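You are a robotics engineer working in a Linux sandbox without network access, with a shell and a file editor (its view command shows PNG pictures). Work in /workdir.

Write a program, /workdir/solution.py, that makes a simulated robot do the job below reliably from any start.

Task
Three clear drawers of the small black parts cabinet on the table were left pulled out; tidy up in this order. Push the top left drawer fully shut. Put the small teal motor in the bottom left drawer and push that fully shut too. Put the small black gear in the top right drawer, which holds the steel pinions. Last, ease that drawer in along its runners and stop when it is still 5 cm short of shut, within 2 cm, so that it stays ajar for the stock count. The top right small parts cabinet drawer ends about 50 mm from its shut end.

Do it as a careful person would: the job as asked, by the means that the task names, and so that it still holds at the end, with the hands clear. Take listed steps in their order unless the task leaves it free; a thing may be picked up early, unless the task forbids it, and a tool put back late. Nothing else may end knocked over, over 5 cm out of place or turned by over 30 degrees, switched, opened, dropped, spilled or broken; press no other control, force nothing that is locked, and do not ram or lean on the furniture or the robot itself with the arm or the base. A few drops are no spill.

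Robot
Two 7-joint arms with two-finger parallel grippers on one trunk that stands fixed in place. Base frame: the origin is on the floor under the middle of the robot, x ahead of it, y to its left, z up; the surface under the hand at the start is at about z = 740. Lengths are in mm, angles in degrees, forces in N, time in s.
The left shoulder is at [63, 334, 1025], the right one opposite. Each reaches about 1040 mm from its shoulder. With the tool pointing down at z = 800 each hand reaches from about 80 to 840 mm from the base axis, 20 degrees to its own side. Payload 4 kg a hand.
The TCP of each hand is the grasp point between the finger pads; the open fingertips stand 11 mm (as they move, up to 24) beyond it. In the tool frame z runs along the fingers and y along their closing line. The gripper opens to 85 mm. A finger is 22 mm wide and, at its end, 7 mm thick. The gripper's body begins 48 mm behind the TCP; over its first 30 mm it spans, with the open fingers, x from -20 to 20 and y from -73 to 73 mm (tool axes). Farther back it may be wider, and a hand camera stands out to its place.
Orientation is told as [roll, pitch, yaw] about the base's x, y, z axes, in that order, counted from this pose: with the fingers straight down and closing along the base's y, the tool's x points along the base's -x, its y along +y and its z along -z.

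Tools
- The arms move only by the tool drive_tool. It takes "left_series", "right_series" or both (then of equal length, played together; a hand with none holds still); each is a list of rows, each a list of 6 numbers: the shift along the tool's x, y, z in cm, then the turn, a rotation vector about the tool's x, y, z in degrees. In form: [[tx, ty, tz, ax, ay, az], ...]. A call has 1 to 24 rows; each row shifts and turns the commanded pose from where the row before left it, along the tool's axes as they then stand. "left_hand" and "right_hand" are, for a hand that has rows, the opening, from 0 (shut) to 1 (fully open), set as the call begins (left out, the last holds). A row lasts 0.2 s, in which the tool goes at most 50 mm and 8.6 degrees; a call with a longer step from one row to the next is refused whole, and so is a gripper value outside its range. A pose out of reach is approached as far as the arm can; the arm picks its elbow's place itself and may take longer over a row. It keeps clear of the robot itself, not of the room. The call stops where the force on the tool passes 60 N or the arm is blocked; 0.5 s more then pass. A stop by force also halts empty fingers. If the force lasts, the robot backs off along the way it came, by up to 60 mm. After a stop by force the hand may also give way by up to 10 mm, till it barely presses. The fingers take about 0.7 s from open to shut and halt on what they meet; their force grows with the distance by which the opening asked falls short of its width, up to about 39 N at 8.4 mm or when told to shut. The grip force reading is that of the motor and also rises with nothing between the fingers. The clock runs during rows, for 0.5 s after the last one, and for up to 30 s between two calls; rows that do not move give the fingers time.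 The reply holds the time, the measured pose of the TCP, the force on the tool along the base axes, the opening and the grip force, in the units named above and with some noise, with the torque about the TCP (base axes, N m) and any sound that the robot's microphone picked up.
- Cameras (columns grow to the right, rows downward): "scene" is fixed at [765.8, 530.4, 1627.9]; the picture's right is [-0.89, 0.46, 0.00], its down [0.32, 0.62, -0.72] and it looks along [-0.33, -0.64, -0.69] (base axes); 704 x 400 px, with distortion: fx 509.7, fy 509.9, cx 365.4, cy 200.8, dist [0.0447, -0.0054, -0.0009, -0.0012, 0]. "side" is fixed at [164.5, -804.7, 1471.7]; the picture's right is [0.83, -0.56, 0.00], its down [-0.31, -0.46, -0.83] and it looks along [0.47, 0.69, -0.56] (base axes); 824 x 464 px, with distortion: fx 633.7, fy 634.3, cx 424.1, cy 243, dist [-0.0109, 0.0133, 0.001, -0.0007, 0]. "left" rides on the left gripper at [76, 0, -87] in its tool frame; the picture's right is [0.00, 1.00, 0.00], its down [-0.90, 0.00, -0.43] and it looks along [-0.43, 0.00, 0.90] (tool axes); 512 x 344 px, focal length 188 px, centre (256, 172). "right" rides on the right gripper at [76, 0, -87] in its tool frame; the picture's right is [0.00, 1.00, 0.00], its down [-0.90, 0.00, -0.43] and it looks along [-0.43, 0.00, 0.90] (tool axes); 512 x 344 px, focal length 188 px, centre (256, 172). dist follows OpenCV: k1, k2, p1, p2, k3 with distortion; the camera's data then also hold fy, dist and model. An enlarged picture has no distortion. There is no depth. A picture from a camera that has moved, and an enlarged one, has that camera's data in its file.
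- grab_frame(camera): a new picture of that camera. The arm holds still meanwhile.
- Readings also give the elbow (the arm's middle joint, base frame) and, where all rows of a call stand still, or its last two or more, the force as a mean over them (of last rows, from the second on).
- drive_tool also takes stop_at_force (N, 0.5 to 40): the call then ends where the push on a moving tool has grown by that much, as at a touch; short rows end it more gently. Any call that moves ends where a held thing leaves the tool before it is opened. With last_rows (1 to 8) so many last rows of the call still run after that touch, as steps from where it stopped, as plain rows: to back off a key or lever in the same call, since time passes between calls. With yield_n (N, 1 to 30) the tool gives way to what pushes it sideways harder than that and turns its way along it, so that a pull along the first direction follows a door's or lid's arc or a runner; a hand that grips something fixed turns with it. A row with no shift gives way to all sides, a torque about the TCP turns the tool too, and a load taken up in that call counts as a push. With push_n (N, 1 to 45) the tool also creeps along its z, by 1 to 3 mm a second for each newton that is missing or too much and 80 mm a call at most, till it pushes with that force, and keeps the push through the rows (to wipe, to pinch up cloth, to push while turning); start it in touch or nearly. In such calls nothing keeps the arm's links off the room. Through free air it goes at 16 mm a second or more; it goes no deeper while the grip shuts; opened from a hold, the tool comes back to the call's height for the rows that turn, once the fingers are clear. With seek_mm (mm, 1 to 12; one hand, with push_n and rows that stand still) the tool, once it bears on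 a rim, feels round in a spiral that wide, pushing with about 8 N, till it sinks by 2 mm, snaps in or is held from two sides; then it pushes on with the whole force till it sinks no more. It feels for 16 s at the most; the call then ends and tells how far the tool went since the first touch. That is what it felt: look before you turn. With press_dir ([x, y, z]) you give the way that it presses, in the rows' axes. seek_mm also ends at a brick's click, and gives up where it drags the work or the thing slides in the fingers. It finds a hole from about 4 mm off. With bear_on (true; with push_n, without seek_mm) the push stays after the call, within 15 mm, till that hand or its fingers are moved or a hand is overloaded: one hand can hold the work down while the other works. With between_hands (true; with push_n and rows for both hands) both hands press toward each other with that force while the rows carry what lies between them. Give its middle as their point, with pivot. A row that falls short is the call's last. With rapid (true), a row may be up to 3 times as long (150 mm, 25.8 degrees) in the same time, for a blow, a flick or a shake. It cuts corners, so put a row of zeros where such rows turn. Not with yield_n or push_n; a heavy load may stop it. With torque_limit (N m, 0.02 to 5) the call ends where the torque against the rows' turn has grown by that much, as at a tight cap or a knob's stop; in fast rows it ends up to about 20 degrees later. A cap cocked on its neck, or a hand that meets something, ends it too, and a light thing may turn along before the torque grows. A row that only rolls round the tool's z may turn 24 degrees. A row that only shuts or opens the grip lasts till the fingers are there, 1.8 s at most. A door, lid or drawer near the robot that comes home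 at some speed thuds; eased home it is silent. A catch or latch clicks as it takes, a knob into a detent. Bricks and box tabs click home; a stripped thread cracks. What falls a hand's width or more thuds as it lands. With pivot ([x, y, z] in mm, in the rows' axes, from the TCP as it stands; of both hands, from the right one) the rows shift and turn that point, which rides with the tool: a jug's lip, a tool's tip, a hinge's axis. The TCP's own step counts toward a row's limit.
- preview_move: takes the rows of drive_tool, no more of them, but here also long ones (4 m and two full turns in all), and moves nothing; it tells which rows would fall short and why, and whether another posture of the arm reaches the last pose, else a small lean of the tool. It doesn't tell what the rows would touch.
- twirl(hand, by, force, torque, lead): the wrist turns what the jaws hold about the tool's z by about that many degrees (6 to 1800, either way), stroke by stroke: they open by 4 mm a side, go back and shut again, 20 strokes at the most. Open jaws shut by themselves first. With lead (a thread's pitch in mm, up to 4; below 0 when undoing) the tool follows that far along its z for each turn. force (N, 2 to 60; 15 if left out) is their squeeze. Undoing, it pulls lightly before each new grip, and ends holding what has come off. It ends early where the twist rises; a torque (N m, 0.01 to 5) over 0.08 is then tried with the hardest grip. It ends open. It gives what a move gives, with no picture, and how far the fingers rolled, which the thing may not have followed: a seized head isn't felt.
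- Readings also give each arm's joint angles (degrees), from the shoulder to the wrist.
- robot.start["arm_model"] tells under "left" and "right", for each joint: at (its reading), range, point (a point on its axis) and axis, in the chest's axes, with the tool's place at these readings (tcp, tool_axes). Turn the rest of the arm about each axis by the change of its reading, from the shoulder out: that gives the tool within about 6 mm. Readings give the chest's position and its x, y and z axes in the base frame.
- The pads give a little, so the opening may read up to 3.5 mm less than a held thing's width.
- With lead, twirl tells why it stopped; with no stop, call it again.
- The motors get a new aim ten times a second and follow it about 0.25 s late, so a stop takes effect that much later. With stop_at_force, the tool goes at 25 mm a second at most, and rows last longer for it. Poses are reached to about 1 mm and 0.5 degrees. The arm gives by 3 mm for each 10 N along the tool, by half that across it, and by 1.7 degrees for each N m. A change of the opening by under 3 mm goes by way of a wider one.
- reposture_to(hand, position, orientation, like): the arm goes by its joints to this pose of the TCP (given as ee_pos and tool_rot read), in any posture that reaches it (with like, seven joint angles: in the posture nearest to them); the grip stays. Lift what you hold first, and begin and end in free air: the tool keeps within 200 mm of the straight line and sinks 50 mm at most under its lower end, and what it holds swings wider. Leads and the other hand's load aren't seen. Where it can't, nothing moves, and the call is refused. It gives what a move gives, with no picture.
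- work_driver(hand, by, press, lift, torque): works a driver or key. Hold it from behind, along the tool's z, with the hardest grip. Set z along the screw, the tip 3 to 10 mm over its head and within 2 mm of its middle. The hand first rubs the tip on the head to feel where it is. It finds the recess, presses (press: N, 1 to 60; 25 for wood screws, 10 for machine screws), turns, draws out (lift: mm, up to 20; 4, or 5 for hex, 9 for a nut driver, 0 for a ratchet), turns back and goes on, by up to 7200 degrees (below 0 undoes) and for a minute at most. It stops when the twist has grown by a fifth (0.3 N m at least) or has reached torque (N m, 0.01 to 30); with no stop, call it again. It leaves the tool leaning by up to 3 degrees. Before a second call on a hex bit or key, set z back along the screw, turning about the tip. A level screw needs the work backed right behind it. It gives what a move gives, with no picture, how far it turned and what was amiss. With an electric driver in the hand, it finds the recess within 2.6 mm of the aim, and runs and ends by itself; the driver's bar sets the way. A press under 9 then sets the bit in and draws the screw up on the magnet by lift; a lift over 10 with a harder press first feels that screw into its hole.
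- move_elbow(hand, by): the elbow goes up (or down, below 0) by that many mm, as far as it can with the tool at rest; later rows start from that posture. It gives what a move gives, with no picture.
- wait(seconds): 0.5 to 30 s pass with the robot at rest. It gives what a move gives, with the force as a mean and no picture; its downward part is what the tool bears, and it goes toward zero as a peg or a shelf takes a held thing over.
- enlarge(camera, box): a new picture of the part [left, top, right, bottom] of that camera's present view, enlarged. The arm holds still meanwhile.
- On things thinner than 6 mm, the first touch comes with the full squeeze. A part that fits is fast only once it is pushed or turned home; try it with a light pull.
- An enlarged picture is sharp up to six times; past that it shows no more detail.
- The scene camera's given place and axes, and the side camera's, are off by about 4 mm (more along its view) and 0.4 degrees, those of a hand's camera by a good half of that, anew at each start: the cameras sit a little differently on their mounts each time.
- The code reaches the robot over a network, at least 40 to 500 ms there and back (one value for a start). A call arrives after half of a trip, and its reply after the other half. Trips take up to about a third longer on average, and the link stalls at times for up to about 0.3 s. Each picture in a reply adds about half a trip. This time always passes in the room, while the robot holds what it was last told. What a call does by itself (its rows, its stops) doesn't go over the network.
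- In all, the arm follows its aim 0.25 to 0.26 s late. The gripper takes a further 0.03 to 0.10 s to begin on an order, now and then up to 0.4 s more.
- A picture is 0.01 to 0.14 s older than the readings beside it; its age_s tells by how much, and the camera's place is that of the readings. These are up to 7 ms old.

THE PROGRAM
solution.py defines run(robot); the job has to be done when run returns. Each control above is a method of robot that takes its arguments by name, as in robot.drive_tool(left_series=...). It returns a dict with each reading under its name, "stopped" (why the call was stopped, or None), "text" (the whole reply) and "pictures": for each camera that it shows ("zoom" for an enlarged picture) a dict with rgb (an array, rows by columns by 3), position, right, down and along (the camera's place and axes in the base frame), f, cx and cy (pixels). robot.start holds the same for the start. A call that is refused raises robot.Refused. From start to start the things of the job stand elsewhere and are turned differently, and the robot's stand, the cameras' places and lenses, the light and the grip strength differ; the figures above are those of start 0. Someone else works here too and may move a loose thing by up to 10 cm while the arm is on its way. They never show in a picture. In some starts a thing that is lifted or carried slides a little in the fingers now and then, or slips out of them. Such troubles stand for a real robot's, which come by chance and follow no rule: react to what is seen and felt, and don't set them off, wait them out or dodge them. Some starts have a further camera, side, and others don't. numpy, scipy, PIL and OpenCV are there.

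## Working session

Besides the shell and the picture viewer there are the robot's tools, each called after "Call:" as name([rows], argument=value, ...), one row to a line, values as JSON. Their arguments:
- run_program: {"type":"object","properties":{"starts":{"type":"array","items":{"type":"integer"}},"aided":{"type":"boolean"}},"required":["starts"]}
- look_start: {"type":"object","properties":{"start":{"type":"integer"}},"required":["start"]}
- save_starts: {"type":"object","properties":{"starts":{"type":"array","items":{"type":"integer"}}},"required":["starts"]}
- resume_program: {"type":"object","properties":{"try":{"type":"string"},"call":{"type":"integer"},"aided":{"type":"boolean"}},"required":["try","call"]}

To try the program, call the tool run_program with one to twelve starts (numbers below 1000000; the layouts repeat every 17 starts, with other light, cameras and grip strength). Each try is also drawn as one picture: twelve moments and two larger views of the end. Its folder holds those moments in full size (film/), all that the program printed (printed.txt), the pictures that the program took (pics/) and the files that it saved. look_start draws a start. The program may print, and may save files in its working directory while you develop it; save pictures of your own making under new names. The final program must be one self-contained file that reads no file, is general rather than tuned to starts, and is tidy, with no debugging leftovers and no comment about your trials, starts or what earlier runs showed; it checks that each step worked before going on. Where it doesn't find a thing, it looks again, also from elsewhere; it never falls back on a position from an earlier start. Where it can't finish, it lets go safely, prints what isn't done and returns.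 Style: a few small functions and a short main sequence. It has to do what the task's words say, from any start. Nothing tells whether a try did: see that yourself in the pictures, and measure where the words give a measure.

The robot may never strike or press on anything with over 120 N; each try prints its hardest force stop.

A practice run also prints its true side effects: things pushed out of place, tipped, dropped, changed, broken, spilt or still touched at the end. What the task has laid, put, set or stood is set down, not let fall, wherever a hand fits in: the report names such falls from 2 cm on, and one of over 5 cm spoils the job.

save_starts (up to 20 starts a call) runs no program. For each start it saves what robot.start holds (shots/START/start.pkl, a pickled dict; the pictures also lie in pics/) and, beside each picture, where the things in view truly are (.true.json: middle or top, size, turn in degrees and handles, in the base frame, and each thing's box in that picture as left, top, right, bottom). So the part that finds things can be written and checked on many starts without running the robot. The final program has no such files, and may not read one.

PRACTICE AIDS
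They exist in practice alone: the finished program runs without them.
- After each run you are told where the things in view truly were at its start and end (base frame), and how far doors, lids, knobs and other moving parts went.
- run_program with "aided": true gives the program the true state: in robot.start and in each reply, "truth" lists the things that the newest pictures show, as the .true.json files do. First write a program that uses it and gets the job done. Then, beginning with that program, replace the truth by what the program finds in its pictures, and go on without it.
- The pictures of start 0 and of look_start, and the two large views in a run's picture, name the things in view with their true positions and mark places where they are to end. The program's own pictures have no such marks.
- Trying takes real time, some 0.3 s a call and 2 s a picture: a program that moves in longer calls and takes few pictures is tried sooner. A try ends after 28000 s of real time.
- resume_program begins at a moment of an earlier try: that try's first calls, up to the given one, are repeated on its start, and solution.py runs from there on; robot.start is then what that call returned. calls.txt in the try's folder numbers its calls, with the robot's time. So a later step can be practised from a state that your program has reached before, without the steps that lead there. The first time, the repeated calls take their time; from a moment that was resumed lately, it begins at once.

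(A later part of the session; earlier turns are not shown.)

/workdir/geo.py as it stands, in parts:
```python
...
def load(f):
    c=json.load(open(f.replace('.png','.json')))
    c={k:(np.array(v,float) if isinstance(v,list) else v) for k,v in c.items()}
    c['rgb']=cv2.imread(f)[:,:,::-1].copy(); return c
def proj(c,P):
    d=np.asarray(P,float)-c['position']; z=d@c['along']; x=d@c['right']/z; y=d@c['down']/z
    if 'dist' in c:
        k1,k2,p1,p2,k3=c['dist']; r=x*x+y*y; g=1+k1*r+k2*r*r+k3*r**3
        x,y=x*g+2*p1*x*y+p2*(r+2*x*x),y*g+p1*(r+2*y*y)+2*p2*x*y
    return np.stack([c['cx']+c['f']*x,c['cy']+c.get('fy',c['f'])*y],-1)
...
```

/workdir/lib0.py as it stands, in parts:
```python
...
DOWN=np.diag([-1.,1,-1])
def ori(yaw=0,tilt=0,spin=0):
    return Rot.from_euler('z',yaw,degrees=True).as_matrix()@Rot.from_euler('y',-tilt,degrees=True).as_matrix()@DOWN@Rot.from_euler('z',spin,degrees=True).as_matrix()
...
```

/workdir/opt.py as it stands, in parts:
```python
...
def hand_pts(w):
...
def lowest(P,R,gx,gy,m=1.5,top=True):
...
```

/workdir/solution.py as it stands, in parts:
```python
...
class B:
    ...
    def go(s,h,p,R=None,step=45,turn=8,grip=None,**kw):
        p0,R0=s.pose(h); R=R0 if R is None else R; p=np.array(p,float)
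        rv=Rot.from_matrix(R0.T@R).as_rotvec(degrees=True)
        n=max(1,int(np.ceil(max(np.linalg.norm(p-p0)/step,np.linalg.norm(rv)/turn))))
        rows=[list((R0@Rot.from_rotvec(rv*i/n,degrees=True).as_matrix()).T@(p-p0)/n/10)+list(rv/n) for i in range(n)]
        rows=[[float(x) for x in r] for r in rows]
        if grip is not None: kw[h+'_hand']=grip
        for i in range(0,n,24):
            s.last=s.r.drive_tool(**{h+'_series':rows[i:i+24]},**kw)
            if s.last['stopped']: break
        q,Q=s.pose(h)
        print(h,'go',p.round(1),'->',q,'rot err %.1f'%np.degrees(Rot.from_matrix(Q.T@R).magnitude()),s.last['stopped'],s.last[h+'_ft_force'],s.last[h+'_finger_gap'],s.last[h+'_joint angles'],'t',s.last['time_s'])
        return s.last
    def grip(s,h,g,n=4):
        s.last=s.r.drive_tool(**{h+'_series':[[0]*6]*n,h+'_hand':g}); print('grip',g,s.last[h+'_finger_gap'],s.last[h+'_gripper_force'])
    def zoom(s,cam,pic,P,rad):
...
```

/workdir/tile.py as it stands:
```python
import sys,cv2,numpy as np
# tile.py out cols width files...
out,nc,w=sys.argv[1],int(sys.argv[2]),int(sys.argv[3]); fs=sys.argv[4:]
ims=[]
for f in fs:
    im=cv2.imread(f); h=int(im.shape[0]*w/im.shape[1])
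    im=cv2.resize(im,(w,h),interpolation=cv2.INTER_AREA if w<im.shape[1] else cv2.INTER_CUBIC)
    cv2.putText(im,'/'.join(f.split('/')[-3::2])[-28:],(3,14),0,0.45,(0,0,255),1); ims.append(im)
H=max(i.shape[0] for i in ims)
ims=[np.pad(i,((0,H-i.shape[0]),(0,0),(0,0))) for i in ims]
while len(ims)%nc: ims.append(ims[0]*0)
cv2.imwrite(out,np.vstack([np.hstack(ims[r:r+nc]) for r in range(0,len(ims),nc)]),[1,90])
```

```bash
cd /workdir; cat > opt2.py <<'E'
from opt import *
def oriB(az,t,sp): return ori(az,t,sp+180)
P=hand_pts(44)
pin=np.array([(-25,27),(-52,32),(-53,0),(-57,-30)])
a=np.radians(np.arange(0,360,15))
def gear(v,m,show=False,alpha=20):
    az,t,sp,gx,gy=v
    R=oriB(az,t,sp)
    # grasp at tilt alpha: gear centre 2 mm ahead of the lowest pad corner, 3.5 above it
    G=oriB(0,alpha,0); c=np.array([-11,0,0])+G.T@[4,0,3.5]
    ring=np.array([G.T@[20*np.cos(k),20*np.sin(k),z] for k in a for z in (-6.5,6.5)])+c
    cw=R@c; z=lowest(P,R,gx-cw[0],gy-cw[1],m)
    low=z+(ring@R.T)[:,2].min()
    fall=z+cw[2]-6.5
    pen=max(0,36-np.linalg.norm(pin-[gx,gy],axis=1).min())*3
    W=np.array([gx-cw[0],gy-cw[1],z])-332.5*R[:,2]
    if show: print(np.round(v),'m',m,'fall %.1f low edge %.1f'%(fall,low),'tip',np.round([gx-cw[0],gy-cw[1],z]),'wrist',W.round(),[round(np.linalg.norm(W-S)) for S in ((63-930,-197,119),(63-930,-297,119),(63-930,371,119))])
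    return fall+pen
print('gear')
for t in (25,32,36,40,45,50):
    r=differential_evolution(lambda v:gear([v[0],t,*v[1:]],3.5)+gear([v[0],t,*v[1:]],6)*.5+gear([v[0],t,*v[1:]],1)*.5,[(-30,20),(-70,20),(-25,5),(-26,5)],seed=1,maxiter=80,popsize=20,polish=False,tol=1e-4)
    for m in (1,3.5,6): gear([r.x[0],t,*r.x[1:]],m,True)
def motor(v,m,show=False):
    az,t,gx,gy=v
    R=oriB(az,t,0); z=lowest2(R,gx,gy,m)
    low=z-11*np.sin(np.radians(t))
    c=np.array([gx,gy])
    box=np.array([(i*31,j*19.5) for i in(-1,1) for j in (-1,1)])@Rot.from_euler('z',az,degrees=True).as_matrix()[:2,:2].T+c
    pen=max(0,-101-box[:,0].min())+max(0,box[:,0].max()+22)+max(0,abs(box[:,1]).max()-44)
    Q=P@R.T+[gx,gy,z]
    fr=Q[:,0].max()
    pen+=max(0,fr+22)
    W=np.array([gx,gy,z])-332.5*R[:,2]
    if show: print(np.round(v),'m',m,'pad corner above floor %.1f'%low,'front',fr.round(),'right',Q[:,1].min().round(),'pen',pen,'wrist',W.round(),round(np.linalg.norm(W-(63-930,357,273))))
    return low+3*pen
def lowest2(R,gx,gy,m):
    x,y,z=(P@R.T+[gx,gy,0]).T
    H=np.where((x>-107.5+m)&(abs(y)<50-m),0,62.); H[x<-126]=-200
    return (H-z).max()
print('motor')
for t in (20,25,30,35,40,45):
    r=differential_evolution(lambda v:motor([v[0],t,*v[1:]],3.5)+.5*motor([v[0],t,*v[1:]],6)+.5*motor([v[0],t,*v[1:]],1),[(-70,0),(-80,-20),(-25,25)],seed=1,maxiter=80,popsize=20,polish=False,tol=1e-4)
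    for m in (1,3.5,6): motor([r.x[0],t,*r.x[1:]],m,True)
E
time python3 opt2.py
```

```text
gear
[-12.  25. -13. -20. -12.] m 1 fall 15.6 low edge 13.2 tip [-14. -12.  23.] wrist [-151.   18.  324.] [775, 809, 824]
[-12.  25. -13. -20. -12.] m 3.5 fall 17.8 low edge 15.4 tip [-14. -12.  25.] wrist [-151.   18.  326.] [776, 809, 825]
[-12.  25. -13. -20. -12.] m 6 fall 63.1 low edge 60.7 tip [-14. -12.  70.] wrist [-151.   18.  372.] [789, 822, 837]
[ -9.  32. -11. -19. -12.] m 1 fall 18.1 low edge 13.8 tip [-13. -12.  26.] wrist [-187.   16.  308.] [738, 772, 790]
[ -9.  32. -11. -19. -12.] m 3.5 fall 20.1 low edge 15.8 tip [-13. -12.  28.] wrist [-187.   16.  310.] [738, 773, 790]
[ -9.  32. -11. -19. -12.] m 6 fall 61.1 low edge 56.9 tip [-13. -12.  69.] wrist [-187.   16.  351.] [750, 784, 801]
[ -8.  36. -10. -19. -12.] m 1 fall 19.7 low edge 14.3 tip [-13. -12.  28.] wrist [-207.   15.  297.] [716, 752, 771]
[ -8.  36. -10. -19. -12.] m 3.5 fall 21.4 low edge 16.0 tip [-13. -12.  30.] wrist [-207.   15.  299.] [717, 752, 772]
[ -8.  36. -10. -19. -12.] m 6 fall 60.3 low edge 54.9 tip [-13. -12.  69.] wrist [-207.   15.  338.] [727, 763, 782]
[ -6.  40. -11. -19. -12.] m 1 fall 21.4 low edge 14.8 tip [-13. -11.  30.] wrist [-226.   10.  285.] [694, 730, 754]
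[ -6.  40. -11. -19. -12.] m 3.5 fall 22.4 low edge 15.8 tip [-13. -11.  31.] wrist [-226.   10.  286.] [694, 730, 754]
[ -6.  40. -11. -19. -12.] m 6 fall 53.5 low edge 46.9 tip [-13. -11.  62.] wrist [-226.   10.  317.] [702, 738, 762]
[ -4.  45. -10. -19. -12.] m 1 fall 24.2 low edge 16.2 tip [-13. -11.  34.] wrist [-248.    6.  269.] [669, 705, 734]
[ -4.  45. -10. -19. -12.] m 3.5 fall 24.9 low edge 16.9 tip [-13. -11.  34.] wrist [-248.    6.  269.] [669, 705, 735]
[ -4.  45. -10. -19. -12.] m 6 fall 52.3 low edge 44.3 tip [-13. -11.  62.] wrist [-248.    6.  297.] [675, 712, 741]
[ -2.  50. -13. -19. -12.] m 1 fall 24.9 low edge 15.6 tip [-14. -11.  35.] wrist [-268.   -2.  248.] [643, 680, 717]
[ -2.  50. -13. -19. -12.] m 3.5 fall 26.4 low edge 17.1 tip [-14. -11.  36.] wrist [-268.   -2.  250.] [643, 680, 717]
[ -2.  50. -13. -19. -12.] m 6 fall 50.2 low edge 40.9 tip [-14. -11.  60.] wrist [-268.   -2.  274.] [648, 685, 722]
motor
[-54.  20. -64.   4.] m 1 pad corner above floor 23.2 front -22.0 right -46.0 pen 0 wrist [-131.   95.  339.] 784
[-54.  20. -64.   4.] m 3.5 pad corner above floor 29.0 front -22.0 right -46.0 pen 0 wrist [-131.   95.  345.] 784
[-54.  20. -64.   4.] m 6 pad corner above floor 34.0 front -22.0 right -46.0 pen 0 wrist [-131.   95.  350.] 785
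[ -5.  25. -62.  -3.] m 1 pad corner above floor 21.6 front -23.0 right -66.0 pen 0 wrist [-202.    9.  328.] 752
[ -5.  25. -62.  -3.] m 3.5 pad corner above floor 22.3 front -23.0 right -66.0 pen 0 wrist [-202.    9.  328.] 752
[ -5.  25. -62.  -3.] m 6 pad corner above floor 22.3 front -23.0 right -66.0 pen 0 wrist [-202.    9.  328.] 752
[-15.  30. -57.  -9.] m 1 pad corner above floor 22.7 front -29.0 right -63.0 pen 0 wrist [-218.   34.  316.] 726
[-15.  30. -57.  -9.] m 3.5 pad corner above floor 24.0 front -29.0 right -63.0 pen 0 wrist [-218.   34.  317.] 727
[-15.  30. -57.  -9.] m 6 pad corner above floor 24.2 front -29.0 right -63.0 pen 0 wrist [-218.   34.  318.] 727
[ -1.  35. -55.  -0.] m 1 pad corner above floor 26.2 front -41.0 right -66.0 pen 0 wrist [-246.    2.  305.] 716
[ -1.  35. -55.  -0.] m 3.5 pad corner above floor 26.4 front -41.0 right -66.0 pen 0 wrist [-246.    2.  305.] 716
[ -1.  35. -55.  -0.] m 6 pad corner above floor 26.4 front -41.0 right -66.0 pen 0 wrist [-246.    2.  305.] 716
[ -0.  40. -54.   1.] m 1 pad corner above floor 28.7 front -45.0 right -65.0 pen 0 wrist [-268.    2.  290.] 697
[ -0.  40. -54.   1.] m 3.5 pad corner above floor 28.9 front -45.0 right -65.0 pen 0 wrist [-268.    2.  291.] 697
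[ -0.  40. -54.   1.] m 6 pad corner above floor 28.9 front -45.0 right -65.0 pen 0 wrist [-268.    2.  291.] 697
[ -0.  45. -53.   0.] m 1 pad corner above floor 31.4 front -45.0 right -66.0 pen 0 wrist [-288.    0.  274.] 680
[ -0.  45. -53.   0.] m 3.5 pad corner above floor 31.6 front -45.0 right -66.0 pen 0 wrist [-288.    0.  274.] 680
[ -0.  45. -53.   0.] m 6 pad corner above floor 31.6 front -45.0 right -66.0 pen 0 wrist [-288.    0.  274.] 680
real	0m25.750s
user	0m25.775s
sys	0m0.060s
```

```bash
cd /workdir; cat > opt3.py <<'E'
from opt import *
def oriB(az,t,sp): return ori(az,t,sp+180)
pin=np.array([(-25,27),(-52,32),(-53,0),(-57,-30)])
a=np.radians(np.arange(0,360,15))
Ps={w:hand_pts(w) for w in (39,42)}
def fall(v,w=39,dx=0,dy=0,m=0.5,alpha=28):
    az,t,sp,gx,gy=v
    R=oriB(az,t,sp); G=oriB(0,alpha,0); c=np.array([-11,0,0])+G.T@[2,0,2.5]
    cw=R@c; z=lowest(Ps[w],R,gx-cw[0]+dx,gy-cw[1]+dy,m)
    W=np.array([gx-cw[0],gy-cw[1],z])-332.5*R[:,2]
    return z+cw[2]-6.5,W
for name,S in (('1',(63-930,-197,119)),('12',(63-930,-297,119)),('9',(63-930,203,119)),('880',(63-880,-147,119)),('830',(63-830,3,119))):
  for err in (1.5,3):
    def f(v):
        F=[fall(v,42,dx,dy)[0] for dx,dy in ((0,0),(err,err),(err,-err),(-err,err),(-err,-err))]
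        return .5*(np.mean(F)+max(F))+max(0,34.5-np.linalg.norm(pin-v[3:],axis=1).min())*3+max(0,np.linalg.norm(fall(v)[1]-S)-727)
    best=min((differential_evolution(f,[b,(10,55),s,(-28,0),(-26,0)],seed=1,maxiter=60,popsize=14,polish=False,tol=1e-4) for b,s in (((-50,10),(-70,-20)),((-30,30),(-25,10)))),key=lambda r:r.fun)
    v=best.x
    print(name,err,v.round(),'cost %.1f'%best.fun,'dy:',[round(fall(v,39,0,d)[0]) for d in range(-6,7,2)],'dx:',[round(fall(v,39,d,0)[0]) for d in range(-6,7,2)],flush=True)
E
time python3 opt3.py
```

```text
1 1.5 [-12.  34. -25. -23. -16.] cost 13.2 dy: [44, 44, 13, 12, 12, 17, 19] dx: [12, 12, 12, 12, 51, 52, 52]
1 3 [-10.  34. -15. -21. -13.] cost 17.5 dy: [47, 17, 16, 16, 16, 17, 22] dx: [16, 16, 16, 16, 16, 53, 60]
12 1.5 [ -8.  41. -26. -23. -16.] cost 14.0 dy: [42, 42, 14, 13, 14, 18, 20] dx: [13, 13, 13, 13, 48, 50, 50]
12 3 [ -6.  41. -15. -21. -13.] cost 19.3 dy: [46, 20, 18, 18, 18, 20, 23] dx: [18, 18, 18, 18, 18, 51, 51]
9 1.5 [-13.  33. -25. -22. -16.] cost 13.0 dy: [44, 44, 12, 11, 13, 16, 20] dx: [11, 11, 11, 11, 51, 53, 53]
9 3 [-11.  33. -13. -21. -13.] cost 16.7 dy: [47, 17, 16, 16, 16, 17, 20] dx: [16, 16, 16, 16, 16, 60, 60]
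880 1.5 [-19.  24. -24. -22. -15.] cost 11.1 dy: [46, 46, 11, 10, 11, 14, 18] dx: [10, 10, 10, 10, 55, 56, 64]
880 3 [-16.  25. -18. -22. -13.] cost 15.0 dy: [47, 14, 13, 12, 12, 14, 17] dx: [12, 12, 12, 12, 12, 62, 62]
830 1.5 [-36.  15. -37. -21. -14.] cost 9.6 dy: [46, 46, 9, 8, 9, 13, 16] dx: [8, 8, 8, 8, 67, 67, 67]
830 3 [-27.  16. -28. -22. -13.] cost 15.3 dy: [47, 12, 11, 9, 9, 10, 15] dx: [9, 9, 9, 9, 9, 66, 66]
real	0m34.622s
user	0m34.800s
sys	0m0.012s
```

```bash
cd /workdir; cat > t3.py <<'E'
from geo import *
import pickle
from lib0 import *
ims=[]
for s in range(0,12):
    d=pickle.load(open(f'shots/{s}/start.pkl','rb')); h='left' if s%2 else 'right'
    c=d['pictures'][h]; p=np.array(d[h+'_ee_pos']); R=Rot.from_euler('xyz',d[h+'_tool_rot'],degrees=True).as_matrix()@DOWN
    print(s,(R.T@(c['position']-p)).round(1),(R.T@c['along']).round(4),(R.T@c['right']).round(4),c['f'],c['cx'],c['cy'],d[h+'_finger_gap'])
    im=cv2.resize(c['rgb'][180:270,120:392,::-1],None,fx=3,fy=3,interpolation=cv2.INTER_CUBIC); im=(255*(im/255.)**.6).astype(np.uint8)
    for sg in (1,-1):
        Q=np.array([(-11,42.5,-26),(-11,42.5,11),(11,42.5,11),(11,49.5,11),(11,49.5,-26)])*[1,sg,1]
        uv=(proj(c,Q@R.T+p)-[120,180]+.5)*3-.5
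        cv2.polylines(im,[np.int32(uv*16)],False,(0,0,255),1,cv2.LINE_AA,4)
    ims.append(im)
cv2.imwrite('v/a.jpg',np.vstack([np.hstack(ims[i:i+2]) for i in range(0,12,2)]))
E
python3 t3.py
```

```text
0 [ 76.   -0.4 -87.5] [-4.300e-01 -6.000e-04  9.028e-01] [9.0e-04 1.0e+00 1.2e-03] 188.1 256.0 172.0 84.9
1 [ 75.3   0.7 -86.6] [-4.294e-01 -1.000e-04  9.032e-01] [-1.e-04  1.e+00  0.e+00] 188.1 256.0 172.0 85.0
2 [ 75.2  -0.5 -87.8] [-4.300e-01  2.000e-04  9.029e-01] [-1.e-04  1.e+00 -3.e-04] 188.1 256.0 172.0 85.2
3 [ 76.2   0.1 -86.6] [-0.429  -0.0013  0.9033] [3.0e-04 1.0e+00 1.5e-03] 188.1 256.0 172.0 85.4
4 [ 74.8   0.3 -87.6] [-0.4285  0.      0.9035] [-5.e-04  1.e+00 -3.e-04] 188.1 256.0 172.0 85.2
5 [ 75.9   0.4 -86.3] [-0.4307 -0.0011  0.9025] [-1.e-03  1.e+00  7.e-04] 188.1 256.0 172.0 85.2
6 [ 75.9   0.6 -87.3] [-4.300e-01 -3.000e-04  9.028e-01] [-7.e-04  1.e+00 -1.e-04] 188.1 256.0 172.0 85.3
7 [ 76.4  -0.2 -86.5] [-4.295e-01  3.000e-04  9.031e-01] [8.e-04 1.e+00 0.e+00] 188.1 256.0 172.0 85.1
8 [ 76.3  -0.5 -87.4] [-4.303e-01  7.000e-04  9.027e-01] [ 5.e-04  1.e+00 -5.e-04] 188.1 256.0 172.0 84.9
9 [ 75.2   0.1 -86.3] [-4.298e-01  1.000e-04  9.029e-01] [6.e-04 1.e+00 1.e-04] 188.1 256.0 172.0 85.1
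10 [ 75.4  -0.8 -87.5] [-4.316e-01  1.000e-04  9.021e-01] [3.e-04 1.e+00 1.e-04] 188.1 256.0 172.0 85.2
11 [ 75.6  -0.7 -86.4] [-4.302e-01 -3.000e-04  9.028e-01] [1.e-03 1.e+00 8.e-04] 188.1 256.0 172.0 84.9
```

View /workdir/v/a.jpg

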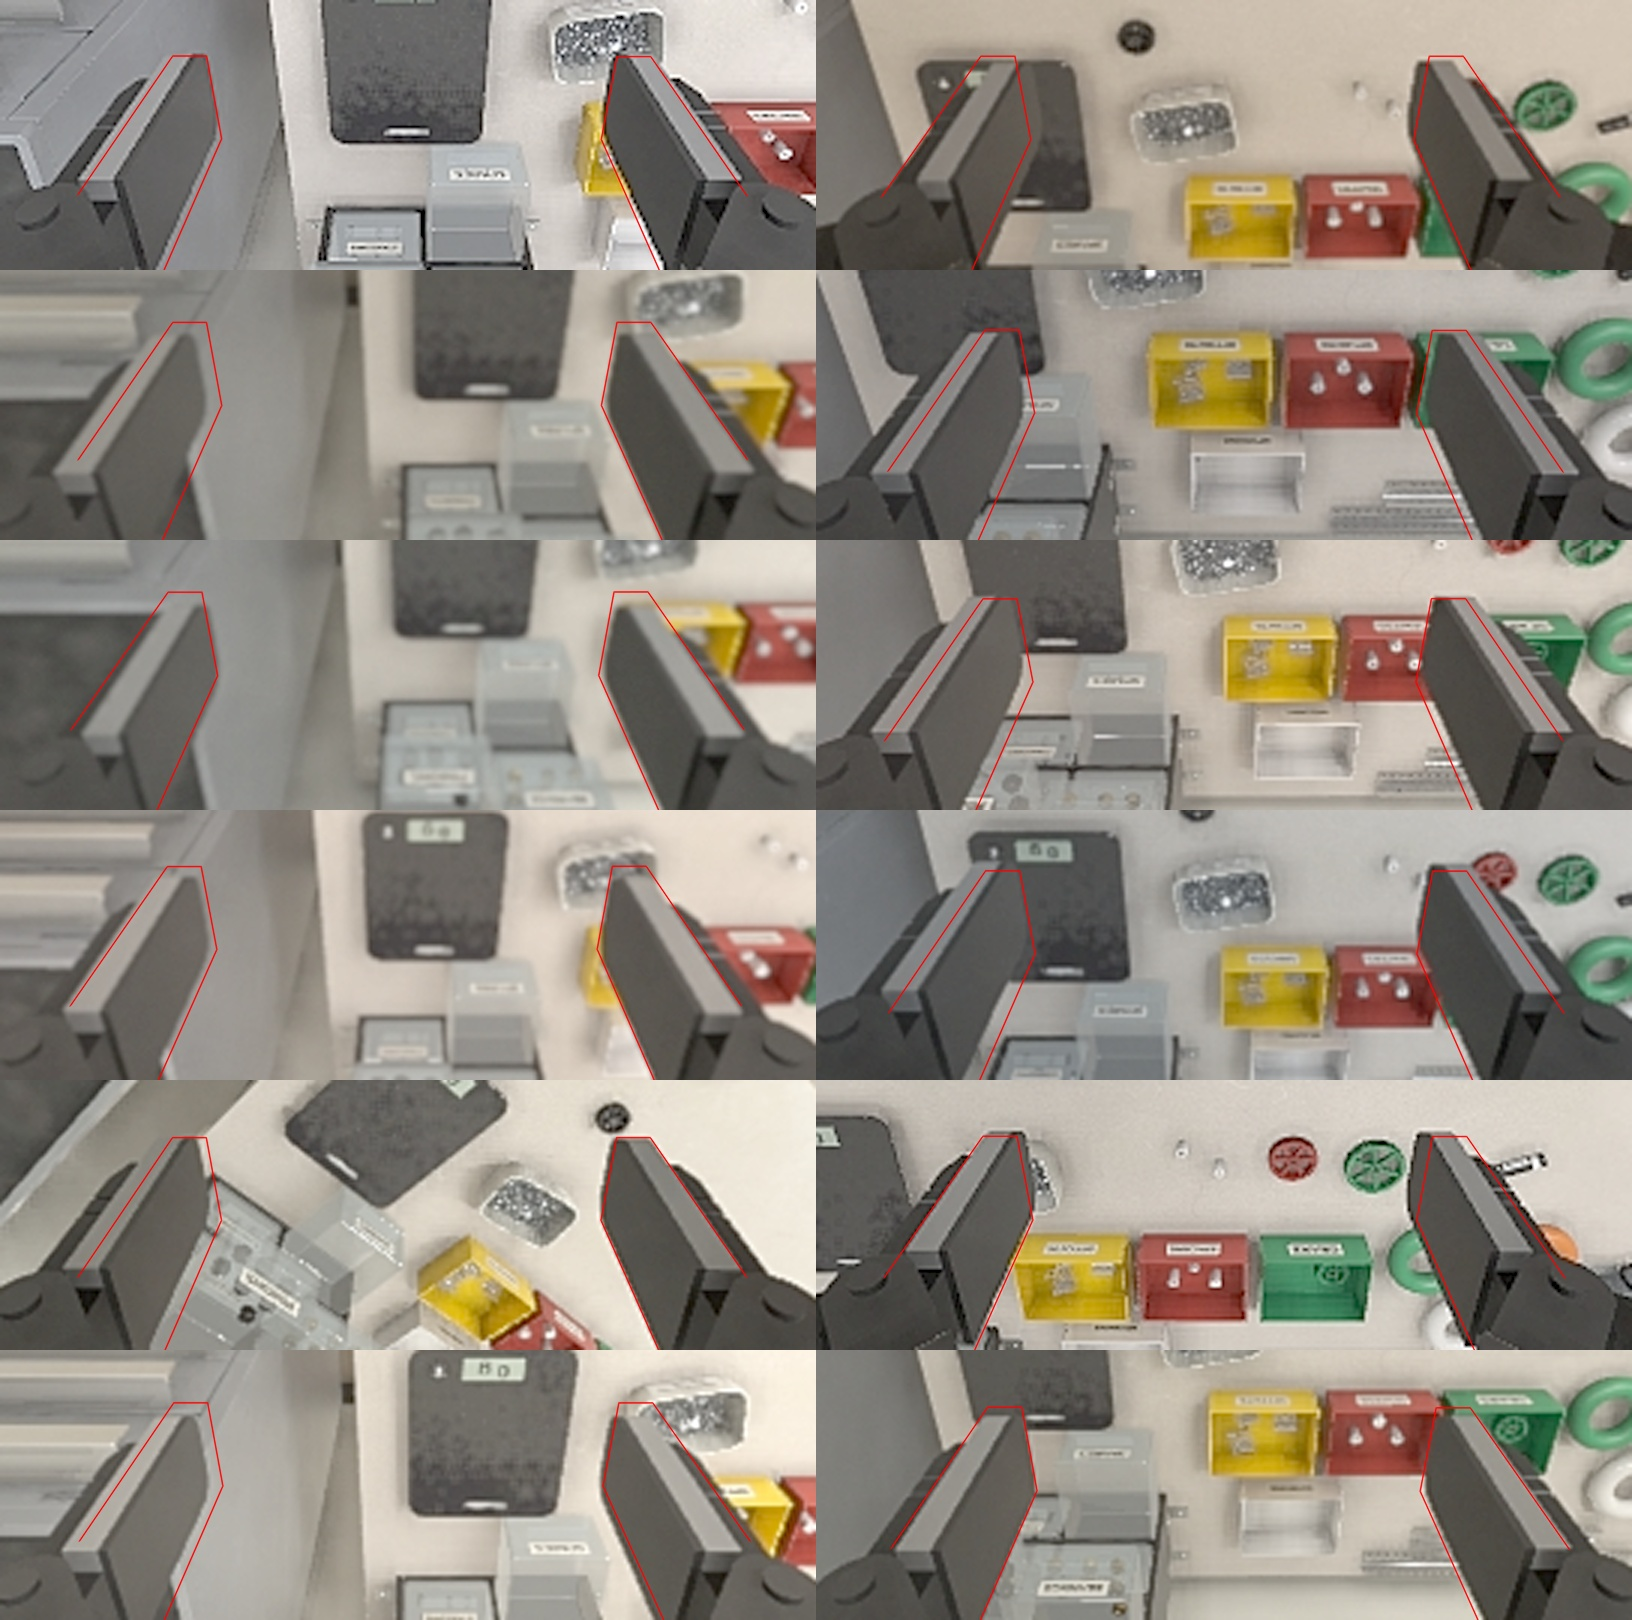

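```bash
cd /workdir; mkdir -p dev; cat > dev/aided1.py <<'E'
import numpy as np, cv2
from scipy.spatial.transform import Rotation as Rot
HANDS=('left','right')
DOWN=np.diag([-1.,1,-1]); UP=np.array([0,0,1.])
TIP=23.
SHOULDER={'left':np.array([63,334,1025.]),'right':np.array([63,-334,1025.])}
def turn(yaw): return Rot.from_euler('z',yaw,degrees=True).as_matrix()
def aim(yaw,tilt,spin=0):
    return turn(yaw)@Rot.from_euler('y',-tilt,degrees=True).as_matrix()@DOWN@turn(180+spin)
def bearing(hand,p):
    d=p-SHOULDER[hand]; return np.degrees(np.arctan2(d[1],d[0]))
def wrap(a): return (a+180)%360-180
class Rig:
    def __init__(s,robot): s.robot=robot; s.state=robot.start; s.truth={}; s.note(robot.start)
    def note(s,r):
        for t in r.get('truth',[]): s.truth[t['name']]=t
    def pose(s,h):
        R=Rot.from_euler('xyz',s.state[h+'_tool_rot'],degrees=True).as_matrix()@DOWN
        return np.array(s.state[h+'_ee_pos'])+TIP*R[:,2],R
    def rows(s,h,path,step,twist):
        p0,R0=s.pose(h); p0=p0-TIP*R0[:,2]; rows=[]
        for tip,R in path:
            p=tip-TIP*R[:,2]; rv=Rot.from_matrix(R0.T@R).as_rotvec(degrees=True)
            n=max(1,int(np.ceil(max(np.linalg.norm(p-p0)/step,np.linalg.norm(rv)/twist))))
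            for i in range(n):
                Q=R0@Rot.from_rotvec(rv*i/n,degrees=True).as_matrix()
                rows.append([*(Q.T@(p-p0)/n/10).tolist(),*(rv/n).tolist()])
            p0,R0=p,R
        return rows
    def reaches(s,h,path):
        if any(np.linalg.norm(p-332.5*R[:,2]-SHOULDER[h])>729 for p,R in path): return False
        r=s.robot.preview_move(**{h+'_series':s.rows(h,path,1000,360)})
        ok='every row is in reach' in r['text']
        if not ok: print('   preview',r['text'])
        return ok
    def move(s,h,path,step=45,**kw):
        rows=s.rows(h,path,step,8)
        for i in range(0,len(rows),24):
            s.state=s.robot.drive_tool(**{h+'_series':rows[i:i+24]},**kw); s.note(s.state)
            if s.state['stopped']: break
        p,R=s.pose(h)
        extra=[k+':'+str(v) for k,v in s.state.items() if not k.startswith(('left_','right_','chest','left j','right j')) and k not in('text','truth','pictures','time_s','stopped')]
        print(f"  {h} t={s.state['time_s']} tip",p.round(1),'err %.1f %.1f'%(np.linalg.norm(p-path[-1][0]),np.degrees(Rot.from_matrix(R.T@path[-1][1]).magnitude())),(s.state['stopped'] or '')[:90],s.state[h+'_ft_force'],s.state[h+'_finger_gap'],np.round(s.state[h+'_joint angles']).astype(int),'elbow z',s.state[h+'_elbow'][2],extra or '')
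        return s.state['stopped']
    def grip(s,h,gap):
        s.state=s.robot.drive_tool(**{h+'_series':[[0]*6],h+'_hand':gap/85}); s.note(s.state)
        print('  grip',gap,s.state[h+'_finger_gap'],s.state[h+'_gripper_force'])
        return s.state[h+'_finger_gap']
    def park(s,h):
        side=1 if h=='left' else -1
        try:
            s.state=s.robot.reposture_to(hand=h,position=[380,side*370,1250],orientation=[0,0,180],like=[0,5,0,65,0,110,0]); s.note(s.state)
            print('  park',h,s.state['time_s'],s.state['stopped'],np.round(s.state[h+'_joint angles']))
        except s.robot.Refused as e: print('  park refused',h,e)
    def picture(s,c):
        r=s.robot.grab_frame(camera=c); s.note(r); return r['pictures'][c]
    def zoom(s,c,pic,P,rad):
        d=P-pic['position']; z=d@pic['along']; u=pic['cx']+pic['f']*(d@pic['right'])/z; v=pic['cy']+pic['f']*(d@pic['down'])/z; r=pic['f']*rad/z
        H,W=pic['rgb'].shape[:2]
        r=s.robot.enlarge(camera=c,box=[int(max(0,u-r)),int(max(0,v-r)),int(min(W,u+r)),int(min(H,v+r))]); s.note(r)
        return r['pictures']['zoom']
class Cab:
    def __init__(s,o,yaw): s.o=o; s.yaw=yaw
    def at(s,x,y,z): return s.o+turn(s.yaw)@[x,y,z]
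DRAWERS={'top left':(57,166),'bottom left':(57,12),'top right':(-57,166)}
def by_nearness(p): return sorted(HANDS,key=lambda h:np.linalg.norm(p-SHOULDER[h]))
def opening(rig,d): return rig.truth[d+' small parts cabinet drawer']['now']
def view_cabinet(rig,cab):
    for h in by_nearness(cab.o):
        for y,tilt in ((0,60),(0,50),(80,50),(-60,50)):
            R=aim(cab.yaw-y/5,tilt); tip=cab.at(-320,y,290)-R@[76,0,-110]
            path=[(tip+120*UP,R),(tip,R)]
            if rig.reaches(h,path):
                print('view',h,y,tilt)
                rig.move(h,path); pic=rig.picture(h); rig.zoom(h,pic,cab.at(-70,0,150),135)
                rig.move(h,path[:1]); rig.park(h); return
    print('NO VIEW')
def push(rig,cab,d,goal):
    y,z=DRAWERS[d]; y+=12*np.sign(y)*(d=='top left'); z+=34.5; now=opening(rig,d)
    for h in by_nearness(cab.at(0,y,z)):
        for tilt,yaw in ((55,0),(50,0),(62,0),(55,-20),(55,20)):
            R=aim(cab.yaw+yaw,tilt); at=lambda o,dz=0:(cab.at(-17-o,y,z+dz),R)
            if rig.reaches(h,[at(190,300-z),at(now+30,60),at(now+20),at(goal-5)]): break
        else: continue
        print('push',d,h,tilt,yaw)
        rig.grip(h,0)
        rig.move(h,[at(190,300-z),at(now+30,60),at(now+15)])
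        if not rig.move(h,[at(goal+10)],step=5,stop_at_force=6):
            rig.move(h,[at(goal if goal else -6)],step=1.5,stop_at_force=6)
        rig.move(h,[at(goal+25)],step=15)
        rig.move(h,[at(goal+60,30),at(190,300-z)])
        rig.grip(h,85); rig.park(h); return
    print('NO PUSH')
def put(rig,cab,name):
    gear=name=='small spur gear'
    for attempt in range(3):
      T=rig.truth[name]; P=np.array([*T['centre'][:2],740.])
      if gear: spot,yaw,spin,tilts,low=(-21,-57-13,166),-10,-17,(24,28,31,34,37,41,45),4
      else: spot,yaw,spin,tilts,low=(-58,57-3,12),-18,0,(28,31,34,38,42),14
      def placing(tilt):
        R=aim(cab.yaw+yaw,tilt,spin); tip=cab.at(*spot)+low*UP+R@[11,0,0]
        slant=turn(cab.yaw)@[-.36 if gear else 0,0,1]
        over=tip+slant*(90 if gear else 80)
        return [(over+turn(cab.yaw+yaw)@[-170,0,0],R),(over,R),(tip+slant*35,R),(tip,R)]
      opts=[(t,h) for t in tilts for h in by_nearness(P)]
      found=next(((t,h) for t,h in opts if rig.reaches(h,placing(t))),None)
      if not found: print('NO PLACE'); return
      tilt,h=found; print('put',name,h,tilt)
      for lt in (0,25,40):
        R=aim(bearing(h,P),lt); path=[(P+130*UP,R)]
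        if rig.reaches(h,path): break
      rig.move(h,path); pic=rig.picture(h); T=rig.truth[name]; P=np.array([*T['centre'][:2],740.]); rig.zoom(h,pic,P+15*UP,60)
      b=bearing(h,P)
      yaws=[b+a for a in (0,30,-30,60,-60,90,-90)] if gear else sorted((T['yaw']+90,T['yaw']-90),key=lambda a:abs(wrap(a-b)))
      for lean,az in ((l,a) for l in (tilt-8,tilt-16,5) for a in yaws):
        R=aim(az,lean); tip=P+low*UP+R@[11,0,0]-turn(az)@[2,0,0]
        pick=[(tip+70*UP,R),(tip,R),(tip+80*UP,R)]
        if rig.reaches(h,pick+placing(tilt)): break
      else: print('NO GRASP'); return
      print(' grasp',round(wrap(az-b)),lean,T['centre'],T['yaw'])
      rig.move(h,pick[:1],**{h+'_hand':64/85}); pic=rig.picture(h); rig.zoom(h,pic,P+15*UP,50)
      if np.linalg.norm(np.array(rig.truth[name]['centre'][:2])-P[:2])>3: print('MOVED'); rig.move(h,[(tip+150*UP,R)]); rig.grip(h,85); rig.park(h); continue
      rig.move(h,[(tip+35*UP,R)],step=20)
      rig.move(h,pick[1:2],step=4,stop_at_force=5)
      gap=rig.grip(h,0)
      rig.move(h,pick[2:],step=20)
      path=placing(tilt)
      if rig.state[h+'_finger_gap']>30: rig.move(h,path[:2],step=30)
      pic=rig.picture(h); print(rig.truth[name])
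      if rig.state[h+'_finger_gap']<30 or rig.state['stopped']: print('LOST'); rig.move(h,[(rig.pose(h)[0]+100*UP,rig.pose(h)[1])]); rig.grip(h,85); rig.park(h); rig.picture('scene'); continue
      rig.zoom(h,pic,cab.at(*spot),70)
      rig.move(h,path[2:3],step=12)
      rig.move(h,path[3:],step=2,stop_at_force=2.5)
      rig.picture(h); print(' before release',rig.truth[name])
      rig.grip(h,gap+7)
      rig.move(h,path[2:0:-1],step=15)
      pic=rig.picture(h); rig.zoom(h,pic,cab.at(*spot),70); print(' after',rig.truth[name])
      rig.move(h,[path[0],(path[0][0]+(1050-path[0][0][2])*UP,path[0][1])]); rig.grip(h,85); rig.park(h); return
def run(robot):
    rig=Rig(robot)
    t=rig.truth['bottom left small parts cabinet drawer']; yaw=np.degrees(np.arctan2(-t['axis'][1],-t['axis'][0]))
    cab=Cab(np.array([*t['centre'][:2],740.])+turn(yaw)@[t['now']-70,-57,0],yaw); print('cab',cab.o,yaw)
    for h in HANDS: rig.park(h)
    for c in HANDS+('scene',): rig.picture(c)
    view_cabinet(rig,cab)
    push(rig,cab,'top left',0)
    put(rig,cab,'spare motor')
    push(rig,cab,'bottom left',0)
    put(rig,cab,'small spur gear')
    push(rig,cab,'top right',50)
    view_cabinet(rig,cab)
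E
cp dev/aided1.py solution.py
```

```text
(no output)
```

Call:
run_program(starts=[0], aided=true)

```text
start 0: the program ran to its end; ended at 206 s after 116 calls; force stops 0; side effects: none; picture: runs/005_start0/film.png
truly, at the start (base frame, mm): top left small parts cabinet drawer middle [820.0, -223.0, 925.0], slid to 80.0 (shut 0.0, open 117.0); spare motor middle [415.0, 153.0, 756.0], turned -9.0 degrees; bottom left small parts cabinet drawer inside top [791.0, -223.0, 752.0], turned -90.0 degrees; bottom left small parts cabinet drawer middle [790.0, -223.0, 770.0], slid to 110.0 (shut 0.0, open 117.0); small spur gear middle [361.0, -146.0, 746.0], turned -40.0 degrees; top right small parts cabinet drawer inside top [791.0, -337.0, 906.0], turned -90.0 degrees; top right small parts cabinet drawer middle [790.0, -337.0, 925.0], slid to 110.0 (shut 0.0, open 117.0); nylon spacer middle [545.0, 90.0, 749.0], turned -90.0 degrees; screw tub middle [580.0, -100.0, 758.0], turned -80.0 degrees; parts scale tare button middle [524.0, -355.0, 759.0], slid to -0.0 (shut 0.0, open 2.0); nylon spacer middle [570.0, 130.0, 749.0], turned -90.0 degrees; bearing bush middle [775.0, -193.0, 910.0], turned -159.0 degrees
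truly, at the end (base frame, mm): top left small parts cabinet drawer middle [900.0, -223.0, 925.0], slid to -0.0 (shut 0.0, open 117.0); spare motor middle [884.0, -228.0, 768.0], turned -109.0 degrees; bottom left small parts cabinet drawer middle [900.0, -223.0, 770.0], slid to -0.0 (shut 0.0, open 117.0); small spur gear middle [867.0, -350.0, 913.0], turned -71.0 degrees; top right small parts cabinet drawer inside top [852.0, -337.0, 906.0], turned -90.0 degrees; top right small parts cabinet drawer middle [851.0, -337.0, 925.0], slid to 49.2 (shut 0.0, open 117.0)
truly, parts that move: top left small parts cabinet drawer slides from 0 (shut) to 117 (open) mm: 80 at the start, -0 to 80 on the way, -0 at the end; bottom left small parts cabinet drawer slides from 0 (shut) to 117 (open) mm: 110 at the start, -0 to 110 on the way, -0 at the end; top right small parts cabinet drawer slides from 0 (shut) to 117 (open) mm: 110 at the start, 49.2 to 111.6 on the way, 49.2 at the end; parts scale tare button slides from 0 (shut) to 2 (open) mm: -0 at the start, -0 to -0 on the way, -0 at the end; middle left small parts cabinet drawer slides from 0 (shut) to 117 (open) mm: 0 at the start, 0 to 0 on the way, 0 at the end
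=154.7 tip [ 806.7 -347.1  949.6] err 1.4 0.1  [0.1, -0.8, -0.6] 39.7 [ -4  47 -11  55  16  56  -1] elbow z 1311.6 
  right t=158.2 tip [ 815.4 -348.2  927.7] err 13.9 0.0 stopped in row 14 (right hand): the force on the tool changed by as much as was asked; the [0.7, 1.6, 0.9] 39.7 [ -4  49 -11  54  16  54  -1] elbow z 1300.6 ["stopped in row 14 (right hand):the force on the tool changed by as much as was asked; the commanded pose now lies on the row's line, as far along as the tool got"]
 before release {'name': 'small spur gear', 'centre': [807.0, -349.0, 927.0], 'size': [40.0, 39.0, 13.0], 'yaw': -67.0, 'tilt': 10, 'foot_top_z': [916.0, 938.0]}
  grip 46.7 46.7 0.0
  right t=161.0 tip [ 786.6 -350.1 1003.3] err 1.8 0.3  [-0.6, -0.2, -0.4] 47.0 [ -5  43 -12  53  14  62   1] elbow z 1334.5 
 after {'name': 'small spur gear', 'centre': [805.0, -350.0, 913.0], 'size': [40.0, 39.0, 13.0], 'yaw': -71.0, 'tilt': 0, 'foot_top_z': [906.0, 919.0]}
  right t=163.1 tip [ 619.2 -318.7 1050.2] err 0.4 0.1  [-0.3, 0.4, 0.2] 47.0 [ -4  17 -12  86  13  54  -5] elbow z 1427.1 
  grip 85 85.4 0.0
  park right 167.9 None [-10.   4.  -4.  65.   0. 111.   7.]
push top right right 55 0
  grip 0 0.4 28.4
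  right t=173.2 tip [ 686.3 -335.7  938.9] err 2.1 0.2  [0.3, -0.3, -0.3] 0.4 [-14  28 -17 121 -13 -24  18] elbow z 1395.6 
  right t=176.6 tip [ 751.5 -337.5  940.1] err 1.6 0.3  [-0.1, -0.1, 0.4] 0.4 [-10  34 -13 109 -15 -18  19] elbow z 1374.4 
  right t=178.7 tip [ 764.  -336.8  941.4] err 1.3 0.2  [-0.8, 0.2, 1.0] 0.4 [-10  34 -12 107 -15 -17  20] elbow z 1373.0 
  right t=179.7 tip [ 738.5 -336.6  941.4] err 1.1 0.3  [-0.7, 0.4, 0.4] 0.4 [-11  32 -14 112 -14 -20  19] elbow z 1382.4 
  right t=182.0 tip [ 623.9 -336.2 1040.6] err 1.4 0.5  [-0.3, 0.3, 0.3] 0.4 [-14   9 -15 124 -15  -7  16] elbow z 1441.0 
  grip 85 85.2 0.1
  park right 190.3 None [-13.   4.  -6.  64.   0. 111.   7.]
   preview right hand would fall short: row 2 (row 2: joint 4 at its end (1 is at the shoulder); short by 11.0 mm and 0.0 degrees; no clear posture reaches the last pose from here; it does with the tool turned by [8.0, 0.0, 13.0] degrees about the base axes)
view right 0 50
  right t=197.0 tip [ 543.9 -281.6  901. ] err 2.2 0.3  [-1.1, 0.0, -0.3] 85.2 [-127  -33 -118  142   36  -40  -49] elbow z 1377.1 
  right t=199.2 tip [ 545.1 -279.2 1022. ] err 1.2 0.2  [1.4, -0.5, 0.1] 85.2 [ -97   -6 -100  130   69   -2  -75] elbow z 1443.2 
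  park right 205.7 None [-10.   4.  -3.  64.   0. 112.   7.]
```

```bash
cd /workdir; sed -e 's/\["stopped in.*//; s/stopped in row \([0-9]*\).*asked; the/STOP\1/' runs/005_start0/printed.txt | head -62 | cut -c1-190;  ls runs/005_start0/pics/*.png | xargs -n1 basename | tr '\n' ' '; python3 tile.py v/a.jpg 5 384 $(ls runs/005_start0/pics/*.png | tail -n +5)
```

```text
cab [ 830. -280.  740.] -0.0
  park left 7.3 None [ -3.   4.   5.  65.  -0. 111.   8.]
  park right 14.6 None [ -2.   4.   6.  64.  -0. 112.   8.]
   preview right hand would fall short: row 2 (row 2: joint 4 at its end (1 is at the shoulder); short by 10.0 mm and 0.0 degrees; no clear posture reaches the last pose from here; it does w
view right 0 50
  right t=21.9 tip [ 545.5 -278.8  901.5] err 1.3 0.3  [-0.2, -0.7, -0.3] 84.9 [-128  -32 -119  142   34  -40  -47] elbow z 1375.2 
  right t=23.5 tip [ 545.4 -279.9 1022.2] err 1.1 0.3  [-0.2, -0.5, 0.7] 84.9 [ -98   -6 -102  130   52   -1  -58] elbow z 1442.1 
  park right 29.9 None [ -9.   4.  -1.  64.   0. 111.   7.]
push top left right 55 0
  grip 0 0.2 29.5
  right t=36.4 tip [ 716.8 -210.8  939.2] err 1.8 0.2  [-0.6, -0.1, 0.0] 0.2 [   7   32  -14  112  132   27 -140] elbow z 1384.6 
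  right t=40.6 tip [ 804.2 -211.5  941.1] err 1.5 0.2  [-0.8, 0.1, -1.1] 0.2 [  11   39   -4   96  122   16 -130] elbow z 1353.5 
  right t=43.1 tip [ 812.8 -210.4  940.8] err 6.3 0.3 STOP10 commanded pose now lies on the row's line, as far along as the tool got"]
  right t=44.1 tip [ 789.1 -212.   941.6] err 1.9 0.4  [-0.6, -0.1, 0.9] 0.2 [   8   38   -9   99  126   20 -133] elbow z 1357.2 
  right t=45.9 tip [ 621.9 -210.7 1039.5] err 1.3 0.6  [0.2, 0.3, -0.7] 0.2 [  19   11   -4  121  102   18 -115] elbow z 1435.6 
  grip 85 85.3 0.0
  park right 54.8 None [ -1.   4.   7.  65.  -0. 111.   8.]
put spare motor right 28
  right t=59.3 tip [417.2 152.1 872.1] err 3.1 0.3  [-0.1, -0.2, -0.1] 85.3 [ 43  49 -22  63  17  71 -10] elbow z 1305.7 
 grasp 27 20 [415.0, 153.0, 756.0] -9.0
  right t=61.9 tip [415.1 162.2 825.9] err 2.4 0.2  [0.1, 0.0, -0.5] 64.5 [ 29  45 -32  90  22  34  14] elbow z 1326.0 
  right t=63.1 tip [415.3 161.4 793.3] err 1.2 0.3  [-0.1, -0.3, 0.3] 64.5 [ 30  48 -30  92  24  28  14] elbow z 1310.5 
  right t=65.6 tip [416.5 161.5 757.9] err 0.3 0.3  [-0.2, -0.1, 0.0] 64.5 [ 32  51 -28  93  25  24  13] elbow z 1290.8 
  grip 0 0.1 31.9
  right t=68.4 tip [416.2 160.9 838.4] err 0.7 0.1  [-0.1, 0.7, 0.1] 0.1 [ 28  44 -34  90  23  35  14] elbow z 1331.3 
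{'name': 'spare motor', 'centre': [412.0, 70.0, 756.0], 'size': [39.0, 62.0, 33.0], 'yaw': -12.0, 'tilt': 0, 'foot_top_z': [740.0, 773.0]}
LOST
  right t=69.6 tip [416.2 160.1 938.8] err 0.9 0.0  [0.1, 0.5, 0.4] 0.1 [ 26  37 -39  82  18  50  17] elbow z 1360.1 
  grip 85 85.3 0.1
  park right 74.9 None [ -9.   4.  -2.  64.   0. 111.   7.]
put spare motor right 28
  right t=79.0 tip [410.6  69.4 869.3] err 1.7 0.1  [-0.1, -0.4, -0.1] 85.3 [ 36  40 -21  81  15  62 -11] elbow z 1350.7 
 grasp 29 20 [412.0, 70.0, 756.0] -12.0
  right t=81.7 tip [413.9  79.2 827. ] err 1.4 0.1  [0.2, -0.9, 0.3] 64.4 [ 20  39 -33 103  21  27  16] elbow z 1356.0 
  right t=82.9 tip [414.5  77.8 792.9] err 0.8 0.1  [-0.1, 0.3, 0.5] 64.4 [ 22  42 -30 105  23  22  16] elbow z 1340.6 
  right t=85.2 tip [413.3  78.5 758.2] err 0.7 0.3  [0.3, 0.3, 0.5] 64.4 [ 24  46 -27 106  24  17  15] elbow z 1320.2 
  grip 0 37.7 38.9
  right t=87.8 tip [413.9  78.5 838.1] err 0.5 0.3  [-0.6, 0.1, -1.3] 37.7 [ 20  38 -34 103  20  28  17] elbow z 1360.5 
  right t=92.9 tip [ 780.8 -230.4  850.9] err 1.5 0.3  [-0.2, -0.5, -0.8] 37.7 [ 23  50  17  71   3  37 -35] elbow z 1295.6 
{'name': 'spare motor', 'centre': [773.0, -228.0, 847.0], 'size': [39.0, 62.0, 33.0], 'yaw': -108.0, 'tilt': 8, 'foot_top_z': [827.0, 868.0]}
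  right t=94.5 tip [ 781.1 -227.8  805.3] err 1.4 0.5  [0.4, -0.6, -1.8] 37.7 [ 23  53  17  73   3  31 -35] elbow z 1277.5 
  right t=98.4 tip [ 780.9 -229.4  778.6] err 7.4 0.3 STOP17 [0.6, 0.3, -1.1] 37.7 [ 23  56  17  73   3  29 -36] elbow z 1258.5 
 before release {'name': 'spare motor', 'centre': [773.0, -227.0, 776.0], 'size': [39.0, 62.0, 33.0], 'yaw': -108.0, 'tilt': 8, 'foot_top_z': [755.0, 796.0]}
  grip 44.7 44.8 0.6
  right t=101.8 tip [ 779.8 -229.5  850.1] err 1.8 0.3  [-0.1, 1.0, -1.3] 44.9 [ 23  50  17  71   3  36 -35] elbow z 1296.3 
 after {'name': 'spare motor', 'centre': [775.0, -228.0, 768.0], 'size': [39.0, 62.0, 33.0], 'yaw': -109.0, 'tilt': 0, 'foot_top_z': [752.0, 785.0]}
  right t=104.3 tip [ 619.5 -177.1 1048.6] err 1.5 0.5  [-0.4, -0.5, -0.6] 44.9 [ 44  22  28  84   9  54 -42] elbow z 1410.7 
  grip 85 84.6 0.0
  park right 109.1 None [ -3.   4.   5.  65.  -0. 111.   8.]
push bottom left right 55 0
  grip 0 0.0 31.1
  right t=116.5 tip [ 689.9 -224.1  786.7] err 1.6 0.2  [-0.8, 1.1, 0.8] 0.0 [  -2   56  -26  120  152   55 -152] elbow z 1266.8 
  right t=121.7 tip [ 801.3 -223.2  786.8] err 1.8 0.3  [-1.2, 0.1, 2.3] 0.0 [  -2   59  -23   99  148   39 -144] elbow z 1243.5 
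  right t=124.5 tip [ 813.2 -223.6  786.8] err 5.9 0.3 STOP11 commanded pose now lies on the row's line, as far along as the tool got"]
  right t=125.5 tip [ 787.8 -223.8  787.3] err 1.2 0.2  [0.5, -0.1, -0.5] 0.0 [  -2   58  -24  101  148   41 -143] elbow z 1248.4 
  right t=127.8 tip [ 624.6 -221.6 1040.4] err 2.2 0.2  [-0.9, 0.3, 0.4] 0.0 [   6   11  -17  120  103   21 -114] elbow z 1438.5 
  grip 85 85.3 0.1
  park right 136.3 None [-10.   4.  -4.  65.   0. 111.   7.]
put small spur gear right 24
  right t=139.7 tip [ 361.8 -145.8  872.1] err 2.2 0.3  [0.3, -0.8, -0.1] 85.3 [ 17  19 -18 116   8  46  -7] elbow z 1420.0 
 grasp 0 16 [361.0, -146.0, 746.0] -40.0
  right t=141.2 tip [ 366.8 -140.7  816.7] err 1.6 0.4  [-0.3, 0.2, -0.5] 64.3 [ 22  20 -11 136  22   9 -22] elbow z 1421.4 
000_left.png 000_right.png 000_scene.png 000_side.png 005_left.png 006_right.png 007_scene.png 012_right.png 013_zoom.png 032_right.png 033_zoom.png 037_right.png 038_zoom.png 044_right.png 049_scene.png 053_right.png 054_zoom.png 058_right.png 059_zoom.png 067_right.png 068_zoom.png 072_right.png 075_right.png 076_zoom.png 097_right.png 098_zoom.png 101_right.png 102_zoom.png 110_right.png 111_zoom.png 114_right.png 117_right.png 119_zoom.png 138_right.png 139_zoom.png 
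```

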